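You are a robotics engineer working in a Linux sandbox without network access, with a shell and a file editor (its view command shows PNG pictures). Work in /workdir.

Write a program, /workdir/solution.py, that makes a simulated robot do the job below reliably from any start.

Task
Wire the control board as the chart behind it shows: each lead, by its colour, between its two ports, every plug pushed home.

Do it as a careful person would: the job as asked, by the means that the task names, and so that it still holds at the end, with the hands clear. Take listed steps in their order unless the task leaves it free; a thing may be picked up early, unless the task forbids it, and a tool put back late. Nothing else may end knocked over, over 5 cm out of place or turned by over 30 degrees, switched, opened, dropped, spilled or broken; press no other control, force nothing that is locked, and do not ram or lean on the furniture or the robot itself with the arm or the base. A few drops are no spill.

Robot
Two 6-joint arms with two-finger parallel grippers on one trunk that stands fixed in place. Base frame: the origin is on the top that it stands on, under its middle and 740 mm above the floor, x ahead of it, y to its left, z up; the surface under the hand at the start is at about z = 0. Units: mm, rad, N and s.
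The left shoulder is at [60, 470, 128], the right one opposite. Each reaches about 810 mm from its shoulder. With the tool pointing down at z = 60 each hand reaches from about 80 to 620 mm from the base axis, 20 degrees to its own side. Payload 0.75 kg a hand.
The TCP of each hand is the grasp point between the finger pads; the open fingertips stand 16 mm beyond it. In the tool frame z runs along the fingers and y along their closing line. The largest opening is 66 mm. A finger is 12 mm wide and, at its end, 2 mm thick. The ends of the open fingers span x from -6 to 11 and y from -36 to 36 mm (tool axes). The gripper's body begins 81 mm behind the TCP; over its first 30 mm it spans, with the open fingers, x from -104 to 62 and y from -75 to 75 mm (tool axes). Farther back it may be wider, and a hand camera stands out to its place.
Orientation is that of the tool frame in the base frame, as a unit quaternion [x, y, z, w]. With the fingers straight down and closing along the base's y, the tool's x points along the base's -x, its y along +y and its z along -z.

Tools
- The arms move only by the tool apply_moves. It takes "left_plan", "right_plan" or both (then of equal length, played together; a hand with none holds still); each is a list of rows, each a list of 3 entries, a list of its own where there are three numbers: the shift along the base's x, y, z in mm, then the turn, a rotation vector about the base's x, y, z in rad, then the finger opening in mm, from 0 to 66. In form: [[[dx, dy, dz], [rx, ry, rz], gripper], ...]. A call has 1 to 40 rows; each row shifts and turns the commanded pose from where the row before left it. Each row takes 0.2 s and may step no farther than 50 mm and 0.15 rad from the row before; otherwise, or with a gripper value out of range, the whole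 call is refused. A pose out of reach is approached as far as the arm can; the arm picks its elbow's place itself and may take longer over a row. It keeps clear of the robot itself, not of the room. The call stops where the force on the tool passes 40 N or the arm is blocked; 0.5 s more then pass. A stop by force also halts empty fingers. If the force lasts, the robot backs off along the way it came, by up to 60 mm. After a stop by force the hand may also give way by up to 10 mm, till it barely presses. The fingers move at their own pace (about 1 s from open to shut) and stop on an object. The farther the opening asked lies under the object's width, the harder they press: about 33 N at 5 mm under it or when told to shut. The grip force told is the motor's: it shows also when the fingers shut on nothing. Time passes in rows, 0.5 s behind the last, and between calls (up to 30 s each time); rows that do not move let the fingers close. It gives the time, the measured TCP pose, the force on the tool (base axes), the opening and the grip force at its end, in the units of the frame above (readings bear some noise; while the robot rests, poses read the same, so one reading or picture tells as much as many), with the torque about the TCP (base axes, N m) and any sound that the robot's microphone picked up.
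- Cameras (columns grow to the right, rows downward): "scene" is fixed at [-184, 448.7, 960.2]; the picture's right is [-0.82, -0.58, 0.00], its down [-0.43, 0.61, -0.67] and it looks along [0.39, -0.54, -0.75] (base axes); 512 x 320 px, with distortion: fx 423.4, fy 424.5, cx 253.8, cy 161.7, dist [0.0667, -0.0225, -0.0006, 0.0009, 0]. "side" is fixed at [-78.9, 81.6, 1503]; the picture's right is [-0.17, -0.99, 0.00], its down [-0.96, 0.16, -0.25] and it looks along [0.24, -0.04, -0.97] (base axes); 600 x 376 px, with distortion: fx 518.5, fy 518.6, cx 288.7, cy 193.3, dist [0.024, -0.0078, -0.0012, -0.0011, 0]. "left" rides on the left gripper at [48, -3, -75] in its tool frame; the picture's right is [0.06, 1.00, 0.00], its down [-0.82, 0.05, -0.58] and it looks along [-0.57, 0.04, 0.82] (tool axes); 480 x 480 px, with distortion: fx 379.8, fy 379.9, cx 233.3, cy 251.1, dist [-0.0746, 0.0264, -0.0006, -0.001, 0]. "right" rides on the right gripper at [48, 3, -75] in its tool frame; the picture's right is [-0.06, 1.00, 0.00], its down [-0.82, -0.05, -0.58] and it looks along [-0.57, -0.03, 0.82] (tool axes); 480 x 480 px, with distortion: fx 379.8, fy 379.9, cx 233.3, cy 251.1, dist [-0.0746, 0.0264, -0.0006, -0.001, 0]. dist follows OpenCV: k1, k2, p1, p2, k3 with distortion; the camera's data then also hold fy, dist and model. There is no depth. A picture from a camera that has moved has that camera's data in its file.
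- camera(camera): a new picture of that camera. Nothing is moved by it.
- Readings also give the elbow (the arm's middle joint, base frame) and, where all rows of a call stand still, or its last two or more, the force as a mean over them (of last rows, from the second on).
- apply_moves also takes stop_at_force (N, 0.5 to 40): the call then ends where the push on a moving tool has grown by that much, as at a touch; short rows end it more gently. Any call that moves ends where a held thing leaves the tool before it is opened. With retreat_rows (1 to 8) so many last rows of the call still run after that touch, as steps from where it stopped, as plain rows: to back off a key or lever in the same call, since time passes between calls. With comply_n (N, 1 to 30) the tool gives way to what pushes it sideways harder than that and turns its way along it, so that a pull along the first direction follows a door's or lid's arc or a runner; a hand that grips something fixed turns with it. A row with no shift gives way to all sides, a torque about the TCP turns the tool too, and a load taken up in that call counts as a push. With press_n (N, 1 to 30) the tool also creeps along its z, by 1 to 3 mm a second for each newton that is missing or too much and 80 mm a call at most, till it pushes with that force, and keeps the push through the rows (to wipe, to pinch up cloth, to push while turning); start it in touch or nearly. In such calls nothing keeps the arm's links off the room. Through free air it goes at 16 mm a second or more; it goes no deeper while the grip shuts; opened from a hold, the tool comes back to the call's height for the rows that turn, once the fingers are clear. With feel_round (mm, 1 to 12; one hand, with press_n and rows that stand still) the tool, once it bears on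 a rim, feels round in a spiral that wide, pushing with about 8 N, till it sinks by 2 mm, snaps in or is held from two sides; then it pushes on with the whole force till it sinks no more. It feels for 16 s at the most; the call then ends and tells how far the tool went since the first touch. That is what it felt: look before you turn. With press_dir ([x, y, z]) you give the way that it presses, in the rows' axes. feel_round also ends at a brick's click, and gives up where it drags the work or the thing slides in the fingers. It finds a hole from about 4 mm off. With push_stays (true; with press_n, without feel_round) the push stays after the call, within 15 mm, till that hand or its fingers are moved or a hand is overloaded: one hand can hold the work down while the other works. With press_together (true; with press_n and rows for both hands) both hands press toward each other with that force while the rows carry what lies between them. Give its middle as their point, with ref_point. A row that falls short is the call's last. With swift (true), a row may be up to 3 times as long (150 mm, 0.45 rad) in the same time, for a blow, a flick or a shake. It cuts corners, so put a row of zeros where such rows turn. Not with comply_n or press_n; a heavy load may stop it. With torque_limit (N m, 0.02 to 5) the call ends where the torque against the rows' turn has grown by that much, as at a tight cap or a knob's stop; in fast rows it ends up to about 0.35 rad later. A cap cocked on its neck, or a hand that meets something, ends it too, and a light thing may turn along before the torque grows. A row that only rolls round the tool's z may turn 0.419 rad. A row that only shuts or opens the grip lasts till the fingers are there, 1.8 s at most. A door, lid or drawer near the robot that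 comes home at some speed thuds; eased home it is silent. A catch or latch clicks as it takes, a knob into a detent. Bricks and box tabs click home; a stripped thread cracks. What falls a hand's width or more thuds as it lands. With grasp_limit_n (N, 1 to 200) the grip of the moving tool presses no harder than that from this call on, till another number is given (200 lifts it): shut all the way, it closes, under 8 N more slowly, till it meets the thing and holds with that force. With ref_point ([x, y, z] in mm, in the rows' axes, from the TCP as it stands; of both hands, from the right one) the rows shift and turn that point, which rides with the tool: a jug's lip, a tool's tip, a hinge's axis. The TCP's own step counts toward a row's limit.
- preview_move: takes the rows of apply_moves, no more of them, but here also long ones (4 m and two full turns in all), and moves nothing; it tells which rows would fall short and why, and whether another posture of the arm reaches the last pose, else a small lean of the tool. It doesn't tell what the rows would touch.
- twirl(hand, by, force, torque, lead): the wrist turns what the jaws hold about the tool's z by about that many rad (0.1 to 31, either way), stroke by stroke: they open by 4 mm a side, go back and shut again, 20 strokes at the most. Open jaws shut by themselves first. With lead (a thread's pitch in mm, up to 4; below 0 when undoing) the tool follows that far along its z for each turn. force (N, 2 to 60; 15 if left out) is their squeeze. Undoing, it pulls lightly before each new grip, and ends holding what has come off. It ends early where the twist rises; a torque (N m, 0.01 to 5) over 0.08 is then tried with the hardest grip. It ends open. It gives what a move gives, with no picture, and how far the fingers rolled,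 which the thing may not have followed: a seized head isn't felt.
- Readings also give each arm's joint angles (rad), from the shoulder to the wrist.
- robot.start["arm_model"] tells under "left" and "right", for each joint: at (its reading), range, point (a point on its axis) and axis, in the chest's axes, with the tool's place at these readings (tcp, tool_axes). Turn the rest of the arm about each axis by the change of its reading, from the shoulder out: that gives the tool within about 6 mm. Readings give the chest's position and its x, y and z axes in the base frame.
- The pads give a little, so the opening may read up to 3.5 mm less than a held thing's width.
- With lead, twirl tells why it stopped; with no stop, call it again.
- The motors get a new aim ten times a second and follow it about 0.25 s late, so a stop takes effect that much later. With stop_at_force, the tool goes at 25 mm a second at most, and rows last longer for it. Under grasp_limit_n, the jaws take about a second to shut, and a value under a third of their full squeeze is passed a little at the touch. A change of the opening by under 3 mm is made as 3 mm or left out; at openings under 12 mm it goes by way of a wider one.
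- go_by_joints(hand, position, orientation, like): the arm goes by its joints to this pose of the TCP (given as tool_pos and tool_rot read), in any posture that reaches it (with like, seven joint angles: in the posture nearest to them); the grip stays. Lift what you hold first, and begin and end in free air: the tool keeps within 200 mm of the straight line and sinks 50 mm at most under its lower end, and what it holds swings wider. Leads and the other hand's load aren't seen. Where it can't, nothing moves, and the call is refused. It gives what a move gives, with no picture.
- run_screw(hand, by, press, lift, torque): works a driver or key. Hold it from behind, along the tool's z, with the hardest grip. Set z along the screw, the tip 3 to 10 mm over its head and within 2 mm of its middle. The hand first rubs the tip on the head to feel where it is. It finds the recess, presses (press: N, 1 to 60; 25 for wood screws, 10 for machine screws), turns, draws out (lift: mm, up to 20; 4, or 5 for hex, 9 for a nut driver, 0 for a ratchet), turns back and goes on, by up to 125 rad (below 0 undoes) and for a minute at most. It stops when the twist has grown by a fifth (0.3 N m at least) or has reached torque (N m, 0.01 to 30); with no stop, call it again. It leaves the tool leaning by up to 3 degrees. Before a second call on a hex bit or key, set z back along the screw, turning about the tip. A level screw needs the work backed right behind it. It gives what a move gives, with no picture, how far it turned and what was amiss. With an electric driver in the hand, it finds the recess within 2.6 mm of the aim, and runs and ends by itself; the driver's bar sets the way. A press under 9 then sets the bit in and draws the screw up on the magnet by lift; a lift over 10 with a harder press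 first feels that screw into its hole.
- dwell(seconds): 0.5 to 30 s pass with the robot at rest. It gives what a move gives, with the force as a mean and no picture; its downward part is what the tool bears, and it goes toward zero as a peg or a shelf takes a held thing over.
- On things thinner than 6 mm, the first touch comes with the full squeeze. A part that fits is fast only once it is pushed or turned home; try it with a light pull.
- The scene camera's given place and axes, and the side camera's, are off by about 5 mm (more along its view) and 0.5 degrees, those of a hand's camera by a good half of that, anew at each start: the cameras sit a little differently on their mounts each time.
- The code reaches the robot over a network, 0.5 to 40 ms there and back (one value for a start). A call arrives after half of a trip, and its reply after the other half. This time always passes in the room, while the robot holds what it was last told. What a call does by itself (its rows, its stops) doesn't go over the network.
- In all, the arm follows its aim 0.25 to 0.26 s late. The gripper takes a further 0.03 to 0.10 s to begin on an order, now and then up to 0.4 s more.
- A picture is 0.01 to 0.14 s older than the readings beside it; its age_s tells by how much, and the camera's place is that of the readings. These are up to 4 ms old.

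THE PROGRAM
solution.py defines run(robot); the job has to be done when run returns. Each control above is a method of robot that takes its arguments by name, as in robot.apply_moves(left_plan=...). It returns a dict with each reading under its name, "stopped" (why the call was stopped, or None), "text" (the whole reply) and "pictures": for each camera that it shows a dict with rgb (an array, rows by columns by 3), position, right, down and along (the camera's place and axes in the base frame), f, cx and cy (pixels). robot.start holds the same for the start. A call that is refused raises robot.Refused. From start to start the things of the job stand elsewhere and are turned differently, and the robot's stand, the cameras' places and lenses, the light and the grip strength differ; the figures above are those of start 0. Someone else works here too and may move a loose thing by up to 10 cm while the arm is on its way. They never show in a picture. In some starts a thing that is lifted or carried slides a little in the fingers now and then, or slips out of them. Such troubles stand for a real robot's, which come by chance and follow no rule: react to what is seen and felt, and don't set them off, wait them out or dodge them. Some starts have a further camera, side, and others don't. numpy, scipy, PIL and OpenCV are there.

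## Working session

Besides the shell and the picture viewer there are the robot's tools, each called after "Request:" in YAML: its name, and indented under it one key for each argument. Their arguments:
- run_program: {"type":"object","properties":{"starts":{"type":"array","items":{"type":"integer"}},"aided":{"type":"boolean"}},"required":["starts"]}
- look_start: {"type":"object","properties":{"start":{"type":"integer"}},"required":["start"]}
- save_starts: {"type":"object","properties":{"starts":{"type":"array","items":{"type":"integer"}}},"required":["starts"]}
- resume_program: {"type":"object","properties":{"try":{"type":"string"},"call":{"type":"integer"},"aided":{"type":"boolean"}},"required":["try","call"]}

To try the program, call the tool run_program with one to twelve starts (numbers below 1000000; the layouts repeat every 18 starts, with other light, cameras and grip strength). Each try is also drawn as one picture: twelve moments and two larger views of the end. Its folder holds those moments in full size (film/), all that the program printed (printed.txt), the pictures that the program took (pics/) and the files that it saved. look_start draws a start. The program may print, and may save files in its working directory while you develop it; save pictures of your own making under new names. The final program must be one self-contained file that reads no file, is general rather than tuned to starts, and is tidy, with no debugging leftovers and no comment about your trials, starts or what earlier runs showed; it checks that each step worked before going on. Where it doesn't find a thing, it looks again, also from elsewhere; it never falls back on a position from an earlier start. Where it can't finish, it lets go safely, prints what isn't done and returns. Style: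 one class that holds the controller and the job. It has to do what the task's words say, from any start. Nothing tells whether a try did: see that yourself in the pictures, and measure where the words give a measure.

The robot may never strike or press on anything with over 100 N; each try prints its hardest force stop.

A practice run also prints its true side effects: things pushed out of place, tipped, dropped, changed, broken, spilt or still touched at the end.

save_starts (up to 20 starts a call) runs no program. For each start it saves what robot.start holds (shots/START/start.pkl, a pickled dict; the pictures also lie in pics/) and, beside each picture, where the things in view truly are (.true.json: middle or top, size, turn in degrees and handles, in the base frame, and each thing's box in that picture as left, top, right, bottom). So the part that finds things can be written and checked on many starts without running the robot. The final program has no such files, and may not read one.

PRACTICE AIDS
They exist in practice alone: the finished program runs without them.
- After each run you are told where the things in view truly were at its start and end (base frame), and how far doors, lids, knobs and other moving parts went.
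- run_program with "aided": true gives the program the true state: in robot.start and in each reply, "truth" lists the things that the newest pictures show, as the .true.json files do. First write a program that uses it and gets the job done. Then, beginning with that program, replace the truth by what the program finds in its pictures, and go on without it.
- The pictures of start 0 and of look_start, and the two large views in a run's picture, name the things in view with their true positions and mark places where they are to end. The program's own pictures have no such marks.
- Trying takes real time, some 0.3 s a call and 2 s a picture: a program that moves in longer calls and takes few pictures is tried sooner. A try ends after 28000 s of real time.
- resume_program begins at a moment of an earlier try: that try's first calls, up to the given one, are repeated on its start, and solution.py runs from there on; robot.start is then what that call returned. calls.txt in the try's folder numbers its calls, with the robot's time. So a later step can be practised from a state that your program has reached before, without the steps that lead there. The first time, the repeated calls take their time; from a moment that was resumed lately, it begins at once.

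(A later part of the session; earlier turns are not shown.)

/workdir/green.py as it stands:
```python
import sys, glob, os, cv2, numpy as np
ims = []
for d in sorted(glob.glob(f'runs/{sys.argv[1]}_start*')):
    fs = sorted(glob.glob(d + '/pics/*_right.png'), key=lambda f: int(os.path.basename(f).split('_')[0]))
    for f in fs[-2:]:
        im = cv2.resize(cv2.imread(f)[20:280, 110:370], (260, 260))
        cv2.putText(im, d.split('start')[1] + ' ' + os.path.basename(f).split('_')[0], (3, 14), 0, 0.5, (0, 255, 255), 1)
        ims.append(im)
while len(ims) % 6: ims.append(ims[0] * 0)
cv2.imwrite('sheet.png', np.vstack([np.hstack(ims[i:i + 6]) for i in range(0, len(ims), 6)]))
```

Request:
run_program:
  starts: [9000,9003,9005,9007,9011,9014,9016,9009,9021,9023,9025,9026]

```text
start 9000: the program ran to its end; ended at 946 s after 682 calls; force stops 0; side effects: none; picture: runs/044_start9000/film.png
truly, at the start (base frame, mm): red lead middle [329.0, -38.0, 3.0]; red plug middle [325.0, 93.0, 6.0], turned 2.0 degrees; red plug middle [333.0, -168.0, 6.0], turned -178.0 degrees; blue lead middle [178.0, -41.0, 3.0]; blue plug middle [159.0, 90.0, 7.0], turned 8.0 degrees; blue plug middle [197.0, -172.0, 7.0], turned -172.0 degrees; white lead middle [378.0, -72.0, 3.0]; white plug middle [366.0, 58.0, 6.0], turned 5.0 degrees; white plug middle [389.0, -202.0, 6.0], turned -175.0 degrees; orange lead middle [346.0, -389.0, 3.0]; orange plug middle [346.0, -259.0, 6.0], turned 0.0 degrees; orange plug middle [345.0, -520.0, 6.0], turned 180.0 degrees; yellow lead middle [248.0, -290.0, 3.0]; yellow plug middle [250.0, -158.0, 7.0], turned -1.0 degrees; yellow plug middle [246.0, -423.0, 7.0], turned 179.0 degrees; green lead middle [305.0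, -408.0, 3.0]
truly, at the end (base frame, mm): red lead middle [334.0, 51.0, 13.0]; red plug middle [406.0, 92.0, 24.0], turned -90.0 degrees; red plug middle [405.0, 33.0, 23.0], turned -89.0 degrees; blue lead middle [338.0, -75.0, 17.0]; blue plug middle [407.0, -9.0, 24.0], turned -91.0 degrees; blue plug middle [408.0, -127.0, 24.0], turned -90.0 degrees; white lead middle [337.0, -127.0, 15.0]; white plug middle [406.0, -68.0, 24.0], turned -90.0 degrees; white plug middle [406.0, -169.0, 24.0], turned -90.0 degrees; orange lead middle [337.0, -268.0, 15.0]; orange plug middle [406.0, -211.0, 24.0], turned -90.0 degrees; orange plug middle [406.0, -312.0, 25.0], turned -90.0 degrees; yellow lead middle [338.0, -319.0, 20.0]; yellow plug middle [408.0, -253.0, 24.0], turned -90.0 degrees; yellow plug middle [408.0, -371.0, 24.0], turned -90.0 degrees; green lead middle [333.0, -450.0, 16.0]
All leads are wired.

start 9003: the program ran to its end; ended at 1819 s after 1015 calls; force stops 0; side effects: none; picture: runs/044_start9003/film.png
truly, at the start (base frame, mm): red lead middle [330.0, 20.0, 3.0]; red plug middle [380.0, 141.0, 6.0], turned -22.0 degrees; red plug middle [281.0, -101.0, 6.0], turned 158.0 degrees; blue lead middle [161.0, -51.0, 3.0]; blue plug middle [138.0, 79.0, 7.0], turned 10.0 degrees; blue plug middle [185.0, -182.0, 7.0], turned -170.0 degrees; white lead middle [363.0, 85.0, 4.0]; white plug middle [354.0, 217.0, 6.0], turned 7.0 degrees; white plug middle [384.0, -43.0, 6.0], turned -173.0 degrees; orange lead middle [361.0, -260.0, 3.0]; orange plug middle [362.0, -130.0, 6.0], turned 0.0 degrees; orange plug middle [360.0, -391.0, 6.0], turned 180.0 degrees; yellow lead middle [322.0, -302.0, 3.0]; yellow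 plug middle [321.0, -170.0, 7.0], turned 0.0 degrees; yellow plug middle [323.0, -435.0, 7.0], turned -180.0 degrees; green lead middle [373.0, -389.0, 3.0]
truly, at the end (base frame, mm): red lead middle [334.0, 101.0, 16.0]; red plug middle [406.0, 142.0, 24.0], turned -90.0 degrees; red plug middle [406.0, 83.0, 24.0], turned -89.0 degrees; blue lead middle [338.0, -25.0, 19.0]; blue plug middle [407.0, 41.0, 24.0], turned -90.0 degrees; blue plug middle [407.0, -77.0, 24.0], turned -90.0 degrees; white lead middle [335.0, -74.0, 17.0]; white plug middle [405.0, -18.0, 24.0], turned -90.0 degrees; white plug middle [405.0, -119.0, 24.0], turned -91.0 degrees; orange lead middle [335.0, -213.0, 17.0]; orange plug middle [406.0, -161.0, 24.0], turned -90.0 degrees; orange plug middle [406.0, -262.0, 24.0], turned -91.0 degrees; yellow lead middle [339.0, -268.0, 14.0]; yellow plug middle [408.0, -321.0, 24.0], turned -90.0 degrees; yellow plug middle [408.0, -203.0, 24.0], turned -90.0 degrees; green lead middle [333.0, -400.0, 16.0]
All leads are wired.

start 9005: the program ran to its end; ended at 1009 s after 699 calls; force stops 0; side effects: none; picture: runs/044_start9005/film.png
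truly, at the start (base frame, mm): red lead middle [242.0, 37.0, 3.0]; red plug middle [239.0, 168.0, 6.0], turned 1.0 degrees; red plug middle [246.0, -94.0, 6.0], turned -179.0 degrees; blue lead middle [122.0, -15.0, 3.0]; blue plug middle [164.0, 110.0, 7.0], turned -19.0 degrees; blue plug middle [79.0, -141.0, 7.0], turned 161.0 degrees; white lead middle [294.0, 56.0, 3.0]; white plug middle [285.0, 186.0, 6.0], turned 4.0 degrees; white plug middle [304.0, -74.0, 6.0], turned -176.0 degrees; orange lead middle [323.0, -320.0, 4.0]; orange plug middle [339.0, -188.0, 6.0], turned -3.0 degrees; orange plug middle [324.0, -449.0, 6.0], turned 177.0 degrees; yellow lead middle [288.0, -431.0, 3.0]; yellow plug middle [329.0, -305.0, 7.0], turned -18.0 degrees; yellow plug middle [246.0, -557.0, 7.0], turned 162.0 degrees; green lead middle [202.0, -339.0, 3.0]
truly, at the end (base frame, mm): red lead middle [284.0, 100.0, 18.0]; red plug middle [356.0, 142.0, 24.0], turned -90.0 degrees; red plug middle [356.0, 82.0, 24.0], turned -88.0 degrees; blue lead middle [288.0, -25.0, 18.0]; blue plug middle [357.0, 41.0, 24.0], turned -90.0 degrees; blue plug middle [357.0, -77.0, 24.0], turned -90.0 degrees; white lead middle [286.0, -76.0, 15.0]; white plug middle [355.0, -18.0, 23.0], turned -90.0 degrees; white plug middle [355.0, -119.0, 24.0], turned -90.0 degrees; orange lead middle [286.0, -219.0, 15.0]; orange plug middle [356.0, -161.0, 24.0], turned -92.0 degrees; orange plug middle [356.0, -262.0, 24.0], turned -91.0 degrees; yellow lead middle [288.0, -269.0, 19.0]; yellow plug middle [357.0, -203.0, 24.0], turned -90.0 degrees; yellow plug middle [357.0, -321.0, 24.0], turned -90.0 degrees; green lead middle [282.0, -401.0, 17.0]
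All leads are wired.

start 9007: the program ran to its end; ended at 1061 s after 695 calls; force stops 0; side effects: none; picture: runs/044_start9007/film.png
truly, at the start (base frame, mm): red lead middle [227.0, 176.0, 3.0]; red plug middle [230.0, 307.0, 6.0], turned -2.0 degrees; red plug middle [223.0, 46.0, 6.0], turned 178.0 degrees; blue lead middle [154.0, 34.0, 3.0]; blue plug middle [165.0, 166.0, 7.0], turned -5.0 degrees; blue plug middle [142.0, -98.0, 7.0], turned 175.0 degrees; white lead middle [290.0, 132.0, 3.0]; white plug middle [301.0, 262.0, 6.0], turned -5.0 degrees; white plug middle [278.0, 2.0, 6.0], turned 175.0 degrees; orange lead middle [316.0, -274.0, 3.0]; orange plug middle [305.0, -144.0, 6.0], turned 5.0 degrees; orange plug middle [327.0, -404.0, 6.0], turned -175.0 degrees; yellow lead middle [172.0, -143.0, 3.0]; yellow plug middle [172.0, -10.0, 7.0], turned 0.0 degrees; yellow plug middle [172.0, -275.0, 7.0], turned -180.0 degrees; green lead middle [242.0, -230.0, 3.0]
truly, at the end (base frame, mm): red lead middle [284.0, 200.0, 16.0]; red plug middle [356.0, 242.0, 24.0], turned -90.0 degrees; red plug middle [356.0, 183.0, 24.0], turned -89.0 degrees; blue lead middle [288.0, 74.0, 18.0]; blue plug middle [357.0, 141.0, 24.0], turned -89.0 degrees; blue plug middle [357.0, 23.0, 24.0], turned -90.0 degrees; white lead middle [286.0, 23.0, 16.0]; white plug middle [356.0, 82.0, 24.0], turned -90.0 degrees; white plug middle [356.0, -19.0, 24.0], turned -90.0 degrees; orange lead middle [287.0, -119.0, 16.0]; orange plug middle [356.0, -62.0, 24.0], turned -88.0 degrees; orange plug middle [355.0, -162.0, 25.0], turned -89.0 degrees; yellow lead middle [287.0, -169.0, 21.0]; yellow plug middle [357.0, -103.0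, 24.0], turned -90.0 degrees; yellow plug middle [357.0, -221.0, 24.0], turned -90.0 degrees; green lead middle [282.0, -301.0, 17.0]
All leads are wired.

start 9011: the program ran to its end; ended at 791 s after 565 calls; force stops 0; side effects: none; picture: runs/044_start9011/film.png
truly, at the start (base frame, mm): red lead middle [309.0, 215.0, 3.0]; red plug middle [338.0, 342.0, 6.0], turned -13.0 degrees; red plug middle [281.0, 87.0, 6.0], turned 167.0 degrees; blue lead middle [185.0, 112.0, 3.0]; blue plug middle [178.0, 244.0, 7.0], turned 3.0 degrees; blue plug middle [192.0, -21.0, 7.0], turned -177.0 degrees; white lead middle [371.0, 195.0, 3.0]; white plug middle [373.0, 326.0, 6.0], turned -1.0 degrees; white plug middle [368.0, 65.0, 6.0], turned 179.0 degrees; orange lead middle [351.0, -194.0, 3.0]; orange plug middle [336.0, -64.0, 6.0], turned 7.0 degrees; orange plug middle [367.0, -324.0, 6.0], turned -173.0 degrees; yellow lead middle [227.0, -98.0, 3.0]; yellow plug middle [242.0, 34.0, 7.0], turned -7.0 degrees; yellow plug middle [211.0, -230.0, 7.0], turned 173.0 degrees; green lead middle [245.0, -178.0, 3.0]
truly, at the end (base frame, mm): red lead middle [334.0, 251.0, 16.0]; red plug middle [406.0, 292.0, 24.0], turned -90.0 degrees; red plug middle [406.0, 233.0, 24.0], turned -90.0 degrees; blue lead middle [338.0, 124.0, 18.0]; blue plug middle [407.0, 191.0, 24.0], turned -90.0 degrees; blue plug middle [407.0, 73.0, 24.0], turned -89.0 degrees; white lead middle [336.0, 74.0, 15.0]; white plug middle [405.0, 132.0, 24.0], turned -90.0 degrees; white plug middle [405.0, 31.0, 24.0], turned -90.0 degrees; orange lead middle [336.0, -69.0, 15.0]; orange plug middle [406.0, -11.0, 24.0], turned -91.0 degrees; orange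 plug middle [406.0, -112.0, 24.0], turned -90.0 degrees; yellow lead middle [338.0, -119.0, 17.0]; yellow plug middle [407.0, -53.0, 24.0], turned -91.0 degrees; yellow plug middle [408.0, -171.0, 24.0], turned -90.0 degrees; green lead middle [332.0, -251.0, 17.0]
All leads are wired.

start 9014: the program ran to its end; ended at 943 s after 647 calls; force stops 0; side effects: none; picture: runs/044_start9014/film.png
truly, at the start (base frame, mm): red lead middle [294.0, 162.0, 3.0]; red plug middle [287.0, 293.0, 6.0], turned 3.0 degrees; red plug middle [300.0, 32.0, 6.0], turned -177.0 degrees; blue lead middle [164.0, 82.0, 3.0]; blue plug middle [167.0, 215.0, 7.0], turned -2.0 degrees; blue plug middle [160.0, -50.0, 7.0], turned 178.0 degrees; white lead middle [348.0, 147.0, 3.0]; white plug middle [357.0, 277.0, 6.0], turned -4.0 degrees; white plug middle [339.0, 17.0, 6.0], turned 176.0 degrees; orange lead middle [394.0, -266.0, 3.0]; orange plug middle [391.0, -135.0, 6.0], turned 1.0 degrees; orange plug middle [396.0, -396.0, 6.0], turned -179.0 degrees; yellow lead middle [196.0, -229.0, 3.0]; yellow plug middle [211.0, -98.0, 7.0], turned -7.0 degrees; yellow plug middle [180.0, -361.0, 7.0], turned 173.0 degrees; green lead middle [295.0, -247.0, 3.0]
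truly, at the end (base frame, mm): red lead middle [334.0, 201.0, 17.0]; red plug middle [405.0, 242.0, 24.0], turned -91.0 degrees; red plug middle [406.0, 183.0, 24.0], turned -89.0 degrees; blue lead middle [338.0, 75.0, 18.0]; blue plug middle [407.0, 141.0, 24.0], turned -90.0 degrees; blue plug middle [408.0, 23.0, 24.0], turned -90.0 degrees; white lead middle [336.0, 24.0, 16.0]; white plug middle [405.0, 82.0, 24.0], turned -90.0 degrees; white plug middle [405.0, -19.0, 24.0], turned -90.0 degrees; orange lead middle [337.0, -119.0, 14.0]; orange plug middle [406.0, -60.0, 23.0], turned -91.0 degrees; orange plug middle [406.0, -162.0, 24.0], turned -91.0 degrees; yellow lead middle [338.0, -169.0, 18.0]; yellow plug middle [407.0, -103.0, 24.0], turned -90.0 degrees; yellow plug middle [408.0, -221.0, 24.0], turned -90.0 degrees; green lead middle [332.0, -298.0, 15.0]
All leads are wired.

start 9016: the program ran to its end; ended at 2240 s after 1408 calls; force stops 0; side effects: none; picture: runs/044_start9016/film.png
truly, at the start (base frame, mm): red lead middle [341.0, 24.0, 3.0]; red plug middle [320.0, 152.0, 6.0], turned 9.0 degrees; red plug middle [362.0, -105.0, 6.0], turned -171.0 degrees; blue lead middle [211.0, 31.0, 3.0]; blue plug middle [231.0, 162.0, 7.0], turned -9.0 degrees; blue plug middle [190.0, -100.0, 7.0], turned 171.0 degrees; white lead middle [382.0, -76.0, 3.0]; white plug middle [375.0, 54.0, 6.0], turned 3.0 degrees; white plug middle [388.0, -206.0, 6.0], turned -177.0 degrees; orange lead middle [327.0, -214.0, 3.0]; orange plug middle [329.0, -83.0, 6.0], turned 0.0 degrees; orange plug middle [321.0, -344.0, 6.0], turned 176.0 degrees; yellow lead middle [241.0, -338.0, 3.0]; yellow plug middle [242.0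, -206.0, 7.0], turned 0.0 degrees; yellow plug middle [241.0, -471.0, 7.0], turned 180.0 degrees; green lead middle [308.0, -345.0, 3.0]
truly, at the end (base frame, mm): red lead middle [335.0, 101.0, 13.0]; red plug middle [406.0, 142.0, 24.0], turned -90.0 degrees; red plug middle [406.0, 83.0, 23.0], turned -89.0 degrees; blue lead middle [338.0, -25.0, 18.0]; blue plug middle [408.0, 41.0, 24.0], turned -90.0 degrees; blue plug middle [407.0, -77.0, 24.0], turned -91.0 degrees; white lead middle [336.0, -77.0, 16.0]; white plug middle [405.0, -18.0, 24.0], turned -90.0 degrees; white plug middle [405.0, -119.0, 24.0], turned -90.0 degrees; orange lead middle [374.0, -241.0, 21.0]; orange plug middle [405.0, -262.0, 25.0], turned -94.0 degrees; orange plug middle [405.0, -163.0, 24.0], turned -84.0 degrees; yellow lead middle [339.0, -269.0, 14.0]; yellow plug middle [407.0, -203.0, 24.0], turned -90.0 degrees; yellow plug middle [407.0, -321.0, 23.0], turned -90.0 degrees; green lead middle [369.0, -348.0, 23.0]
All leads are wired.

start 9009: the program ran to its end; ended at 992 s after 632 calls; force stops 0; side effects: none; picture: runs/044_start9009/film.png
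truly, at the start (base frame, mm): red lead middle [250.0, 166.0, 3.0]; red plug middle [239.0, 296.0, 6.0], turned 5.0 degrees; red plug middle [261.0, 36.0, 6.0], turned -175.0 degrees; blue lead middle [153.0, 130.0, 3.0]; blue plug middle [161.0, 262.0, 7.0], turned -3.0 degrees; blue plug middle [145.0, -2.0, 7.0], turned 177.0 degrees; white lead middle [335.0, 182.0, 3.0]; white plug middle [334.0, 312.0, 6.0], turned 1.0 degrees; white plug middle [337.0, 51.0, 6.0], turned -179.0 degrees; orange lead middle [293.0, -190.0, 3.0]; orange plug middle [305.0, -61.0, 6.0], turned -2.0 degrees; orange plug middle [286.0, -319.0, 6.0], turned -179.0 degrees; yellow lead middle [185.0, -165.0, 3.0]; yellow plug middle [185.0, -33.0, 7.0], turned 0.0 degrees; yellow plug middle [185.0, -297.0, 7.0], turned 180.0 degrees; green lead middle [296.0, -217.0, 5.0]
truly, at the end (base frame, mm): red lead middle [284.0, 250.0, 15.0]; red plug middle [356.0, 292.0, 24.0], turned -89.0 degrees; red plug middle [356.0, 233.0, 24.0], turned -89.0 degrees; blue lead middle [288.0, 123.0, 18.0]; blue plug middle [357.0, 191.0, 24.0], turned -89.0 degrees; blue plug middle [357.0, 73.0, 24.0], turned -89.0 degrees; white lead middle [286.0, 74.0, 15.0]; white plug middle [356.0, 132.0, 24.0], turned -90.0 degrees; white plug middle [355.0, 31.0, 24.0], turned -90.0 degrees; orange lead middle [290.0, -72.0, 12.0]; orange plug middle [356.0, -11.0, 24.0], turned -91.0 degrees; orange plug middle [356.0, -112.0, 23.0], turned -90.0 degrees; yellow lead middle [288.0, -119.0, 17.0]; yellow plug middle [357.0, -53.0, 24.0], turned -91.0 degrees; yellow plug middle [357.0, -171.0, 24.0], turned -91.0 degrees; green lead middle [293.0, -239.0, 19.0]
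All leads are wired.

start 9021: the program ran to its end; ended at 971 s after 655 calls; force stops 0; side effects: none; picture: runs/044_start9021/film.png
truly, at the start (base frame, mm): red lead middle [330.0, 20.0, 3.0]; red plug middle [380.0, 141.0, 6.0], turned -22.0 degrees; red plug middle [281.0, -101.0, 6.0], turned 158.0 degrees; blue lead middle [161.0, -51.0, 3.0]; blue plug middle [138.0, 79.0, 7.0], turned 10.0 degrees; blue plug middle [185.0, -182.0, 7.0], turned -170.0 degrees; white lead middle [363.0, 85.0, 4.0]; white plug middle [354.0, 217.0, 6.0], turned 7.0 degrees; white plug middle [384.0, -43.0, 6.0], turned -173.0 degrees; orange lead middle [361.0, -260.0, 3.0]; orange plug middle [362.0, -130.0, 6.0], turned 0.0 degrees; orange plug middle [360.0, -391.0, 6.0], turned 180.0 degrees; yellow lead middle [322.0, -302.0, 3.0]; yellow plug middle [321.0, -170.0, 7.0], turned 0.0 degrees; yellow plug middle [323.0, -435.0, 7.0], turned -180.0 degrees; green lead middle [373.0, -389.0, 3.0]
truly, at the end (base frame, mm): red lead middle [334.0, 101.0, 16.0]; red plug middle [406.0, 142.0, 24.0], turned -89.0 degrees; red plug middle [406.0, 83.0, 24.0], turned -89.0 degrees; blue lead middle [338.0, -26.0, 17.0]; blue plug middle [407.0, 41.0, 24.0], turned -89.0 degrees; blue plug middle [407.0, -77.0, 24.0], turned -90.0 degrees; white lead middle [334.0, -71.0, 15.0]; white plug middle [405.0, -18.0, 24.0], turned -90.0 degrees; white plug middle [405.0, -119.0, 23.0], turned -90.0 degrees; orange lead middle [336.0, -218.0, 15.0]; orange plug middle [406.0, -161.0, 24.0], turned -91.0 degrees; orange plug middle [406.0, -262.0, 24.0], turned -90.0 degrees; yellow lead middle [339.0, -270.0, 19.0]; yellow plug middle [408.0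, -203.0, 24.0], turned -90.0 degrees; yellow plug middle [408.0, -321.0, 24.0], turned -90.0 degrees; green lead middle [333.0, -400.0, 16.0]
All leads are wired.

start 9023: the program ran to its end; ended at 1041 s after 715 calls; force stops 0; side effects: none; picture: runs/044_start9023/film.png
truly, at the start (base frame, mm): red lead middle [242.0, 37.0, 3.0]; red plug middle [239.0, 168.0, 6.0], turned 1.0 degrees; red plug middle [246.0, -94.0, 6.0], turned -179.0 degrees; blue lead middle [122.0, -15.0, 3.0]; blue plug middle [164.0, 110.0, 7.0], turned -19.0 degrees; blue plug middle [79.0, -141.0, 7.0], turned 161.0 degrees; white lead middle [294.0, 56.0, 3.0]; white plug middle [285.0, 186.0, 6.0], turned 4.0 degrees; white plug middle [304.0, -74.0, 6.0], turned -176.0 degrees; orange lead middle [323.0, -319.0, 4.0]; orange plug middle [339.0, -188.0, 6.0], turned -3.0 degrees; orange plug middle [324.0, -449.0, 6.0], turned 177.0 degrees; yellow lead middle [288.0, -431.0, 3.0]; yellow plug middle [329.0, -305.0, 7.0], turned -18.0 degrees; yellow plug middle [246.0, -557.0, 7.0], turned 162.0 degrees; green lead middle [202.0, -339.0, 3.0]
truly, at the end (base frame, mm): red lead middle [284.0, 101.0, 16.0]; red plug middle [356.0, 142.0, 24.0], turned -90.0 degrees; red plug middle [356.0, 83.0, 24.0], turned -89.0 degrees; blue lead middle [288.0, -25.0, 18.0]; blue plug middle [357.0, 41.0, 24.0], turned -90.0 degrees; blue plug middle [357.0, -77.0, 24.0], turned -90.0 degrees; white lead middle [286.0, -76.0, 16.0]; white plug middle [356.0, -18.0, 24.0], turned -90.0 degrees; white plug middle [356.0, -119.0, 24.0], turned -90.0 degrees; orange lead middle [286.0, -220.0, 13.0]; orange plug middle [356.0, -161.0, 23.0], turned -92.0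 degrees; orange plug middle [356.0, -262.0, 24.0], turned -90.0 degrees; yellow lead middle [288.0, -269.0, 18.0]; yellow plug middle [357.0, -203.0, 24.0], turned -90.0 degrees; yellow plug middle [358.0, -321.0, 24.0], turned -90.0 degrees; green lead middle [283.0, -401.0, 17.0]
All leads are wired.

start 9025: the program ran to its end; ended at 863 s after 571 calls; force stops 0; side effects: none; picture: runs/044_start9025/film.png
truly, at the start (base frame, mm): red lead middle [227.0, 176.0, 3.0]; red plug middle [230.0, 307.0, 6.0], turned -2.0 degrees; red plug middle [223.0, 46.0, 6.0], turned 178.0 degrees; blue lead middle [154.0, 34.0, 3.0]; blue plug middle [165.0, 166.0, 7.0], turned -5.0 degrees; blue plug middle [142.0, -98.0, 7.0], turned 175.0 degrees; white lead middle [290.0, 132.0, 3.0]; white plug middle [301.0, 262.0, 6.0], turned -5.0 degrees; white plug middle [278.0, 2.0, 6.0], turned 175.0 degrees; orange lead middle [316.0, -274.0, 3.0]; orange plug middle [305.0, -144.0, 6.0], turned 5.0 degrees; orange plug middle [327.0, -404.0, 6.0], turned -175.0 degrees; yellow lead middle [172.0, -143.0, 3.0]; yellow plug middle [172.0, -10.0, 7.0], turned 0.0 degrees; yellow plug middle [172.0, -275.0, 7.0], turned -180.0 degrees; green lead middle [242.0, -230.0, 3.0]
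truly, at the end (base frame, mm): red lead middle [284.0, 200.0, 16.0]; red plug middle [356.0, 242.0, 24.0], turned -89.0 degrees; red plug middle [356.0, 183.0, 24.0], turned -89.0 degrees; blue lead middle [288.0, 74.0, 18.0]; blue plug middle [357.0, 141.0, 24.0], turned -89.0 degrees; blue plug middle [357.0, 23.0, 24.0], turned -89.0 degrees; white lead middle [286.0, 23.0, 15.0]; white plug middle [355.0, 82.0, 24.0], turned -90.0 degrees; white plug middle [355.0, -19.0, 24.0], turned -90.0 degrees; orange lead middle [287.0, -119.0, 15.0]; orange plug middle [356.0, -61.0, 24.0], turned -91.0 degrees; orange plug middle [356.0, -162.0, 24.0], turned -90.0 degrees; yellow lead middle [288.0, -169.0, 18.0]; yellow plug middle [358.0, -103.0, 24.0], turned -90.0 degrees; yellow plug middle [357.0, -221.0, 24.0], turned -91.0 degrees; green lead middle [282.0, -301.0, 17.0]
All leads are wired.

start 9026: the program ran to its end; ended at 894 s after 594 calls; force stops 0; side effects: none; picture: runs/044_start9026/film.png
truly, at the start (base frame, mm): red lead middle [290.0, 135.0, 3.0]; red plug middle [287.0, 265.0, 6.0], turned 1.0 degrees; red plug middle [293.0, 4.0, 6.0], turned -179.0 degrees; blue lead middle [174.0, 92.0, 3.0]; blue plug middle [197.0, 222.0, 7.0], turned -10.0 degrees; blue plug middle [150.0, -39.0, 7.0], turned 170.0 degrees; white lead middle [361.0, 187.0, 3.0]; white plug middle [366.0, 317.0, 6.0], turned -2.0 degrees; white plug middle [355.0, 57.0, 6.0], turned 178.0 degrees; orange lead middle [336.0, -160.0, 4.0]; orange plug middle [354.0, -32.0, 6.0], turned -7.0 degrees; orange plug middle [334.0, -286.0, 7.0], turned -172.0 degrees; yellow lead middle [183.0, -199.0, 3.0]; yellow plug middle [237.0, -77.0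, 7.0], turned -24.0 degrees; yellow plug middle [129.0, -320.0, 7.0], turned 156.0 degrees; green lead middle [309.0, -249.0, 4.0]
truly, at the end (base frame, mm): red lead middle [334.0, 201.0, 16.0]; red plug middle [406.0, 242.0, 24.0], turned -90.0 degrees; red plug middle [406.0, 183.0, 24.0], turned -89.0 degrees; blue lead middle [338.0, 74.0, 21.0]; blue plug middle [407.0, 141.0, 24.0], turned -90.0 degrees; blue plug middle [407.0, 23.0, 24.0], turned -89.0 degrees; white lead middle [335.0, 25.0, 23.0]; white plug middle [405.0, 82.0, 24.0], turned -90.0 degrees; white plug middle [405.0, -19.0, 24.0], turned -90.0 degrees; orange lead middle [340.0, -128.0, 16.0]; orange plug middle [405.0, -62.0, 24.0], turned -87.0 degrees; orange plug middle [406.0, -162.0, 24.0], turned -89.0 degrees; yellow lead middle [338.0, -169.0, 17.0]; yellow plug middle [408.0, -103.0, 24.0], turned -90.0 degrees; yellow plug middle [408.0, -221.0, 24.0], turned -90.0 degrees; green lead middle [332.0, -296.0, 13.0]
All leads are wired.
```

```bash
cd /workdir && cmp solution.py final_043.py && echo same; python green.py 044; cp sheet.png green044.png; python - <<'E'
import glob, os, cv2, numpy as np
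d='runs/044_start9016'
fs=sorted(glob.glob(d+'/pics/*.png'),key=lambda f:int(os.path.basename(f).split('_')[0]))[-12:]
ims=[]
for f in fs:
    im=cv2.resize(cv2.imread(f),(400,400)); cv2.putText(im,os.path.basename(f),(3,14),0,.5,(0,255,255),1); ims.append(im)
cv2.imwrite('end9016.png',np.vstack([np.hstack(ims[i:i+4]) for i in range(0,12,4)]))
E
```

```text
same
```

View /workdir/runs/044_start9016/film.png

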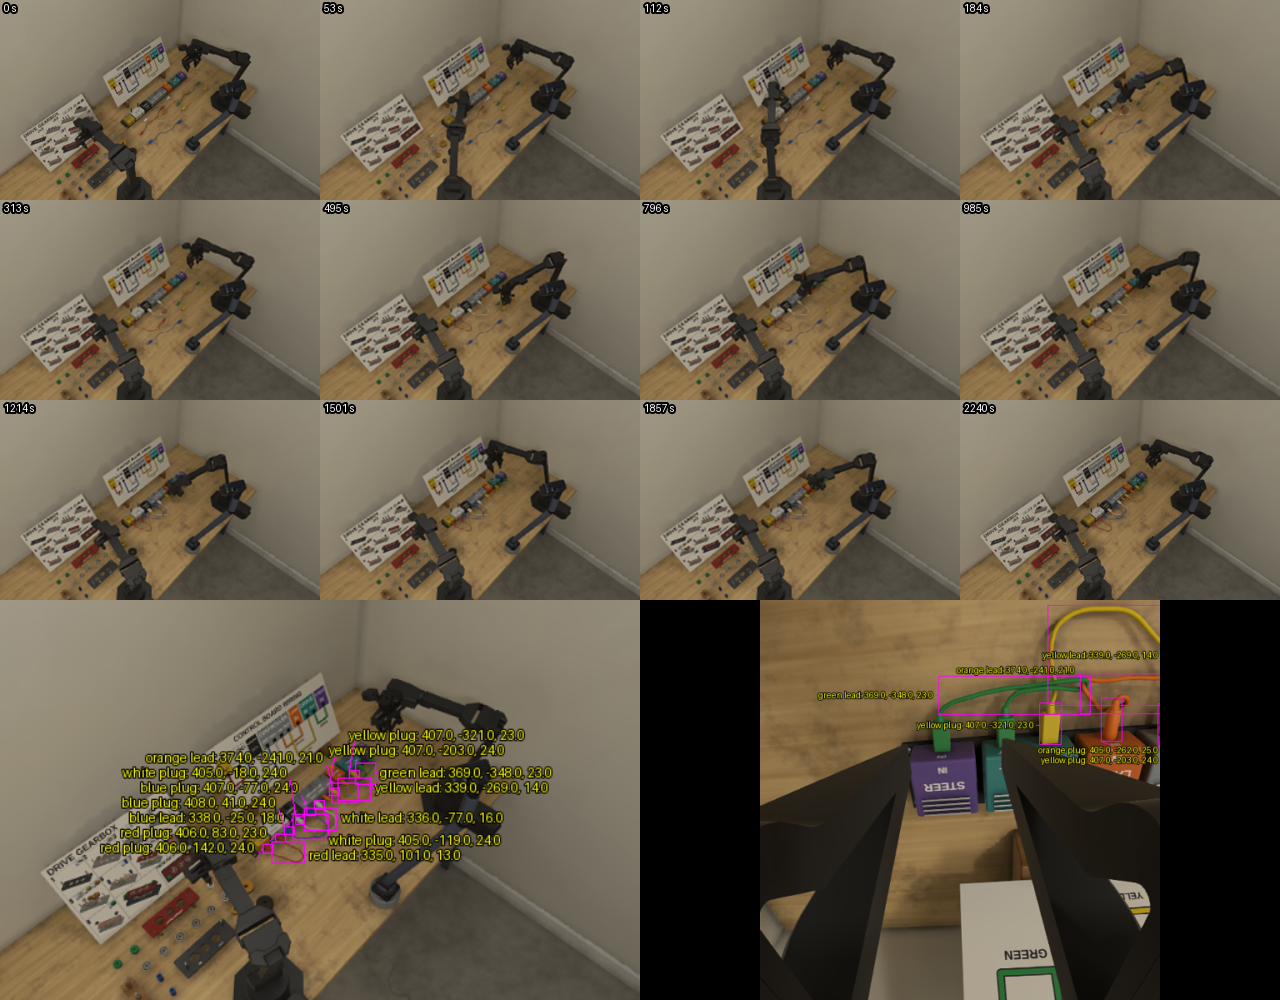

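View /workdir/end9016.png

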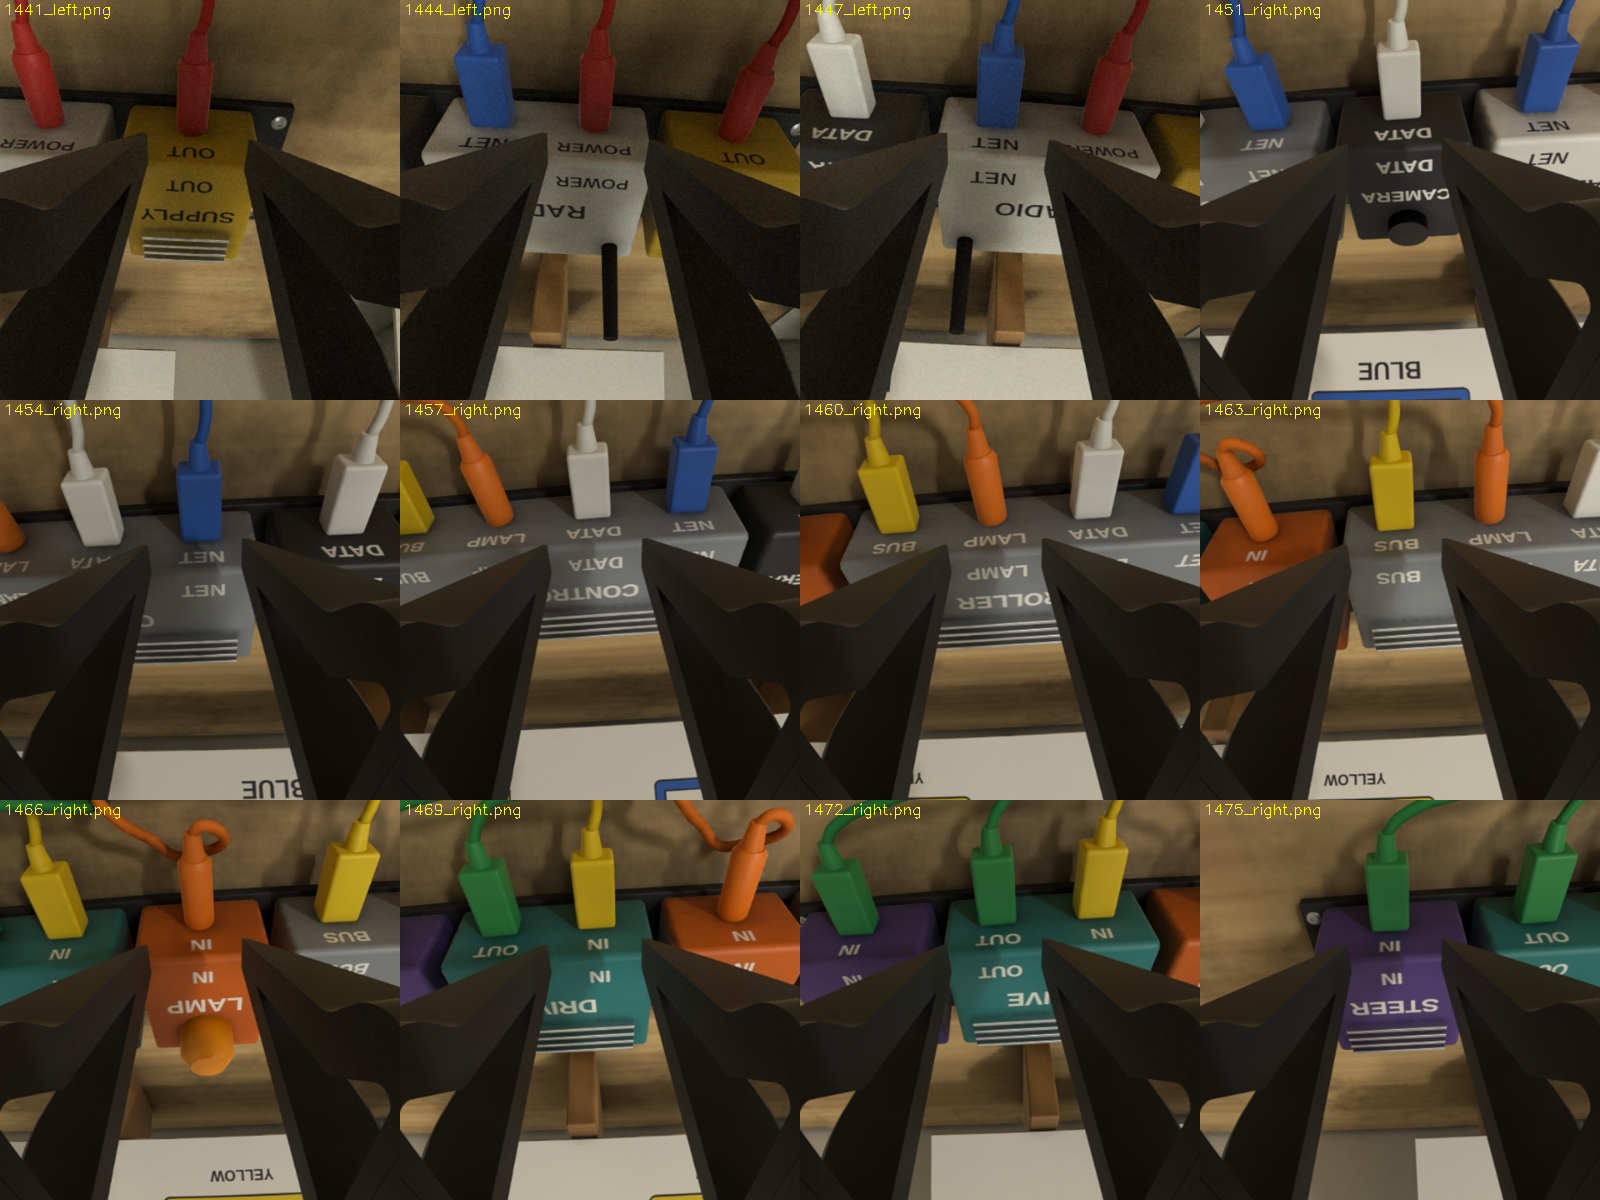

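View /workdir/green044.png

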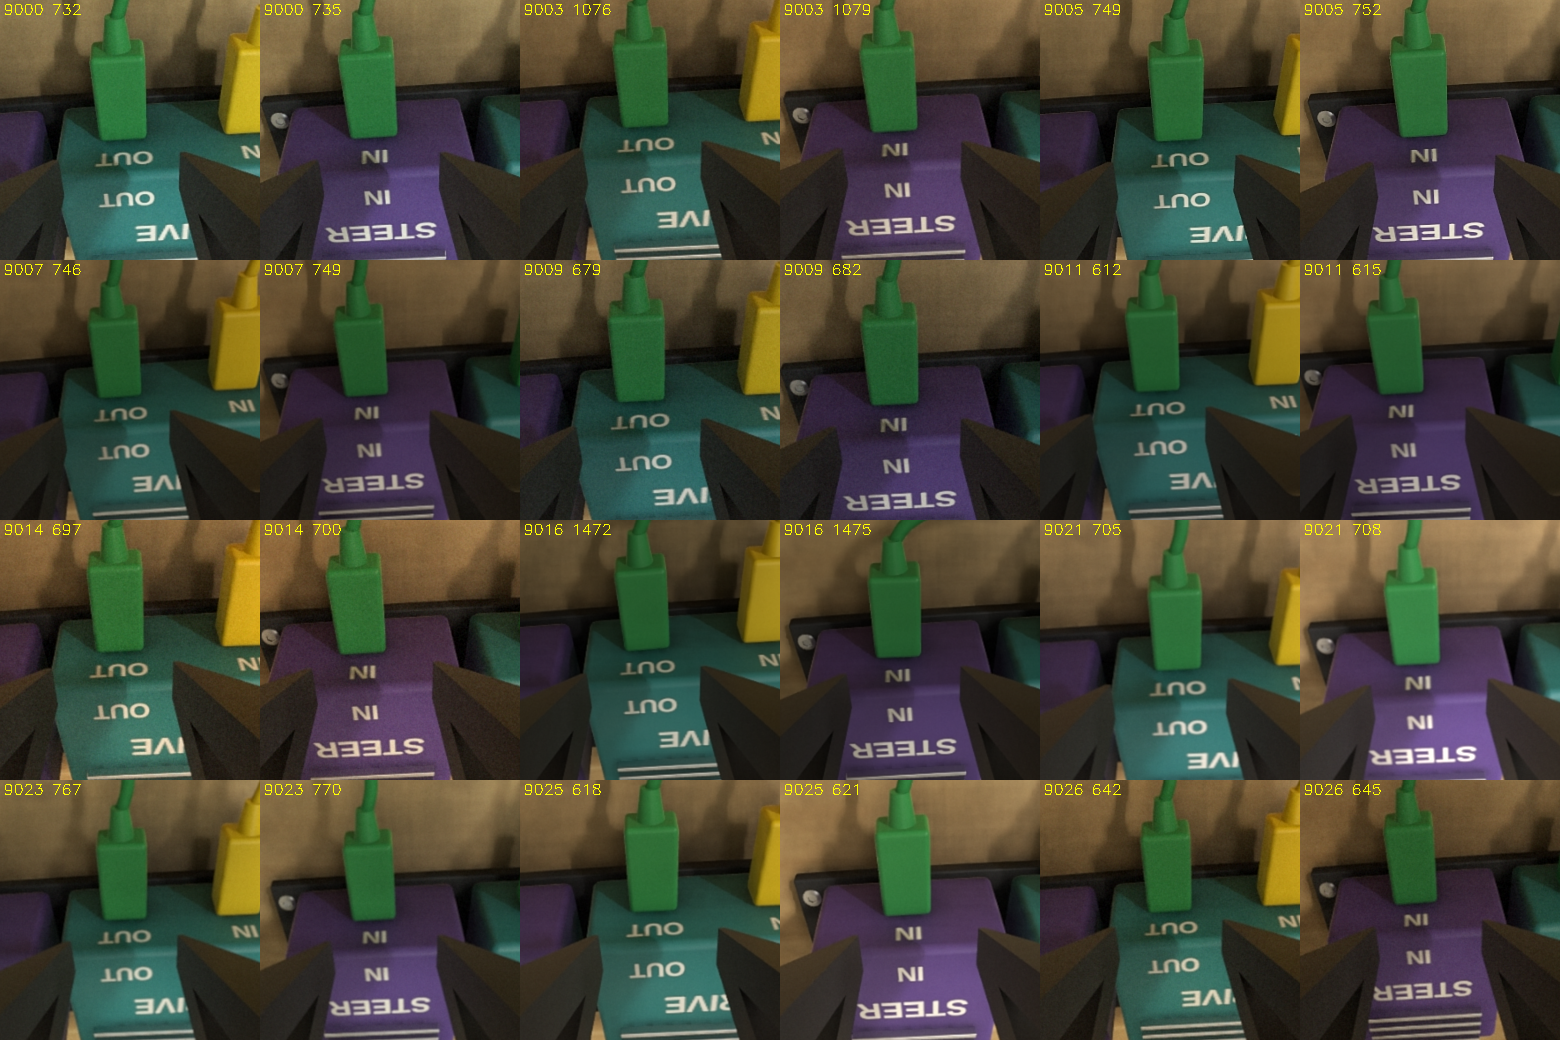

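```bash
cd /workdir && cmp solution.py final_043.py && echo identical && python3 -c "import ast;t=ast.parse(open('solution.py').read());print([ (type(n).__name__, getattr(n,'name','')) for n in t.body if isinstance(n,(ast.ClassDef,ast.FunctionDef))])" && grep -nE "\bopen\(|imread|imwrite|pickle|np\.load|np\.save|truth" solution.py; wc -l solution.py
```

```text
identical
[('FunctionDef', 'pose'), ('FunctionDef', 'inverse'), ('FunctionDef', 'apply'), ('FunctionDef', 'rotvec'), ('FunctionDef', 'nudge'), ('FunctionDef', 'offset'), ('FunctionDef', 'gap'), ('FunctionDef', 'flat'), ('FunctionDef', 'raised'), ('FunctionDef', 'heading'), ('FunctionDef', 'wrap'), ('FunctionDef', 'downward'), ('FunctionDef', 'spread'), ('FunctionDef', 'chain'), ('FunctionDef', 'forward'), ('FunctionDef', 'solve'), ('FunctionDef', 'project'), ('FunctionDef', 'sample'), ('FunctionDef', 'camera_pose'), ('FunctionDef', 'fit'), ('FunctionDef', 'find_edges'), ('FunctionDef', 'edge_rows'), ('FunctionDef', 'finger_outline'), ('FunctionDef', 'free_of_fingers'), ('FunctionDef', 'find_mount'), ('FunctionDef', 'board_edges'), ('FunctionDef', 'board_marks'), ('FunctionDef', 'find_marks'), ('FunctionDef', 'sketch_board'), ('FunctionDef', 'correlate'), ('FunctionDef', 'match_board'), ('FunctionDef', 'overhead'), ('FunctionDef', 'spot_board'), ('FunctionDef', 'read_lines'), ('FunctionDef', 'rounded_box'), ('FunctionDef', 'turned'), ('FunctionDef', 'plug_parts'), ('FunctionDef', 'likeness'), ('FunctionDef', 'shade'), ('FunctionDef', 'outline'), ('FunctionDef', 'by_contrast'), ('FunctionDef', 'find_outline'), ('FunctionDef', 'search_plug'), ('FunctionDef', 'map_pixels'), ('FunctionDef', 'read_map'), ('FunctionDef', 'around'), ('FunctionDef', 'room_from'), ('FunctionDef', 'widened'), ('FunctionDef', 'grid'), ('FunctionDef',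 'spot_plugs'), ('FunctionDef', 'body_middle'), ('FunctionDef', 'follow_cable'), ('FunctionDef', 'bent'), ('FunctionDef', 'places_round'), ('FunctionDef', 'glide'), ('FunctionDef', 'apart'), ('FunctionDef', 'bearing'), ('FunctionDef', 'share_found'), ('FunctionDef', 'fit_plug'), ('FunctionDef', 'about_pads'), ('FunctionDef', 'grip_on'), ('FunctionDef', 'girth'), ('FunctionDef', 'lying'), ('FunctionDef', 'nose_length'), ('FunctionDef', 'usual_grip'), ('FunctionDef', 'sits_well'), ('FunctionDef', 'finger_room'), ('FunctionDef', 'slewed'), ('FunctionDef', 'trail'), ('FunctionDef', 'hanging'), ('ClassDef', 'Wiring'), ('FunctionDef', 'run')]
1985 solution.py
```

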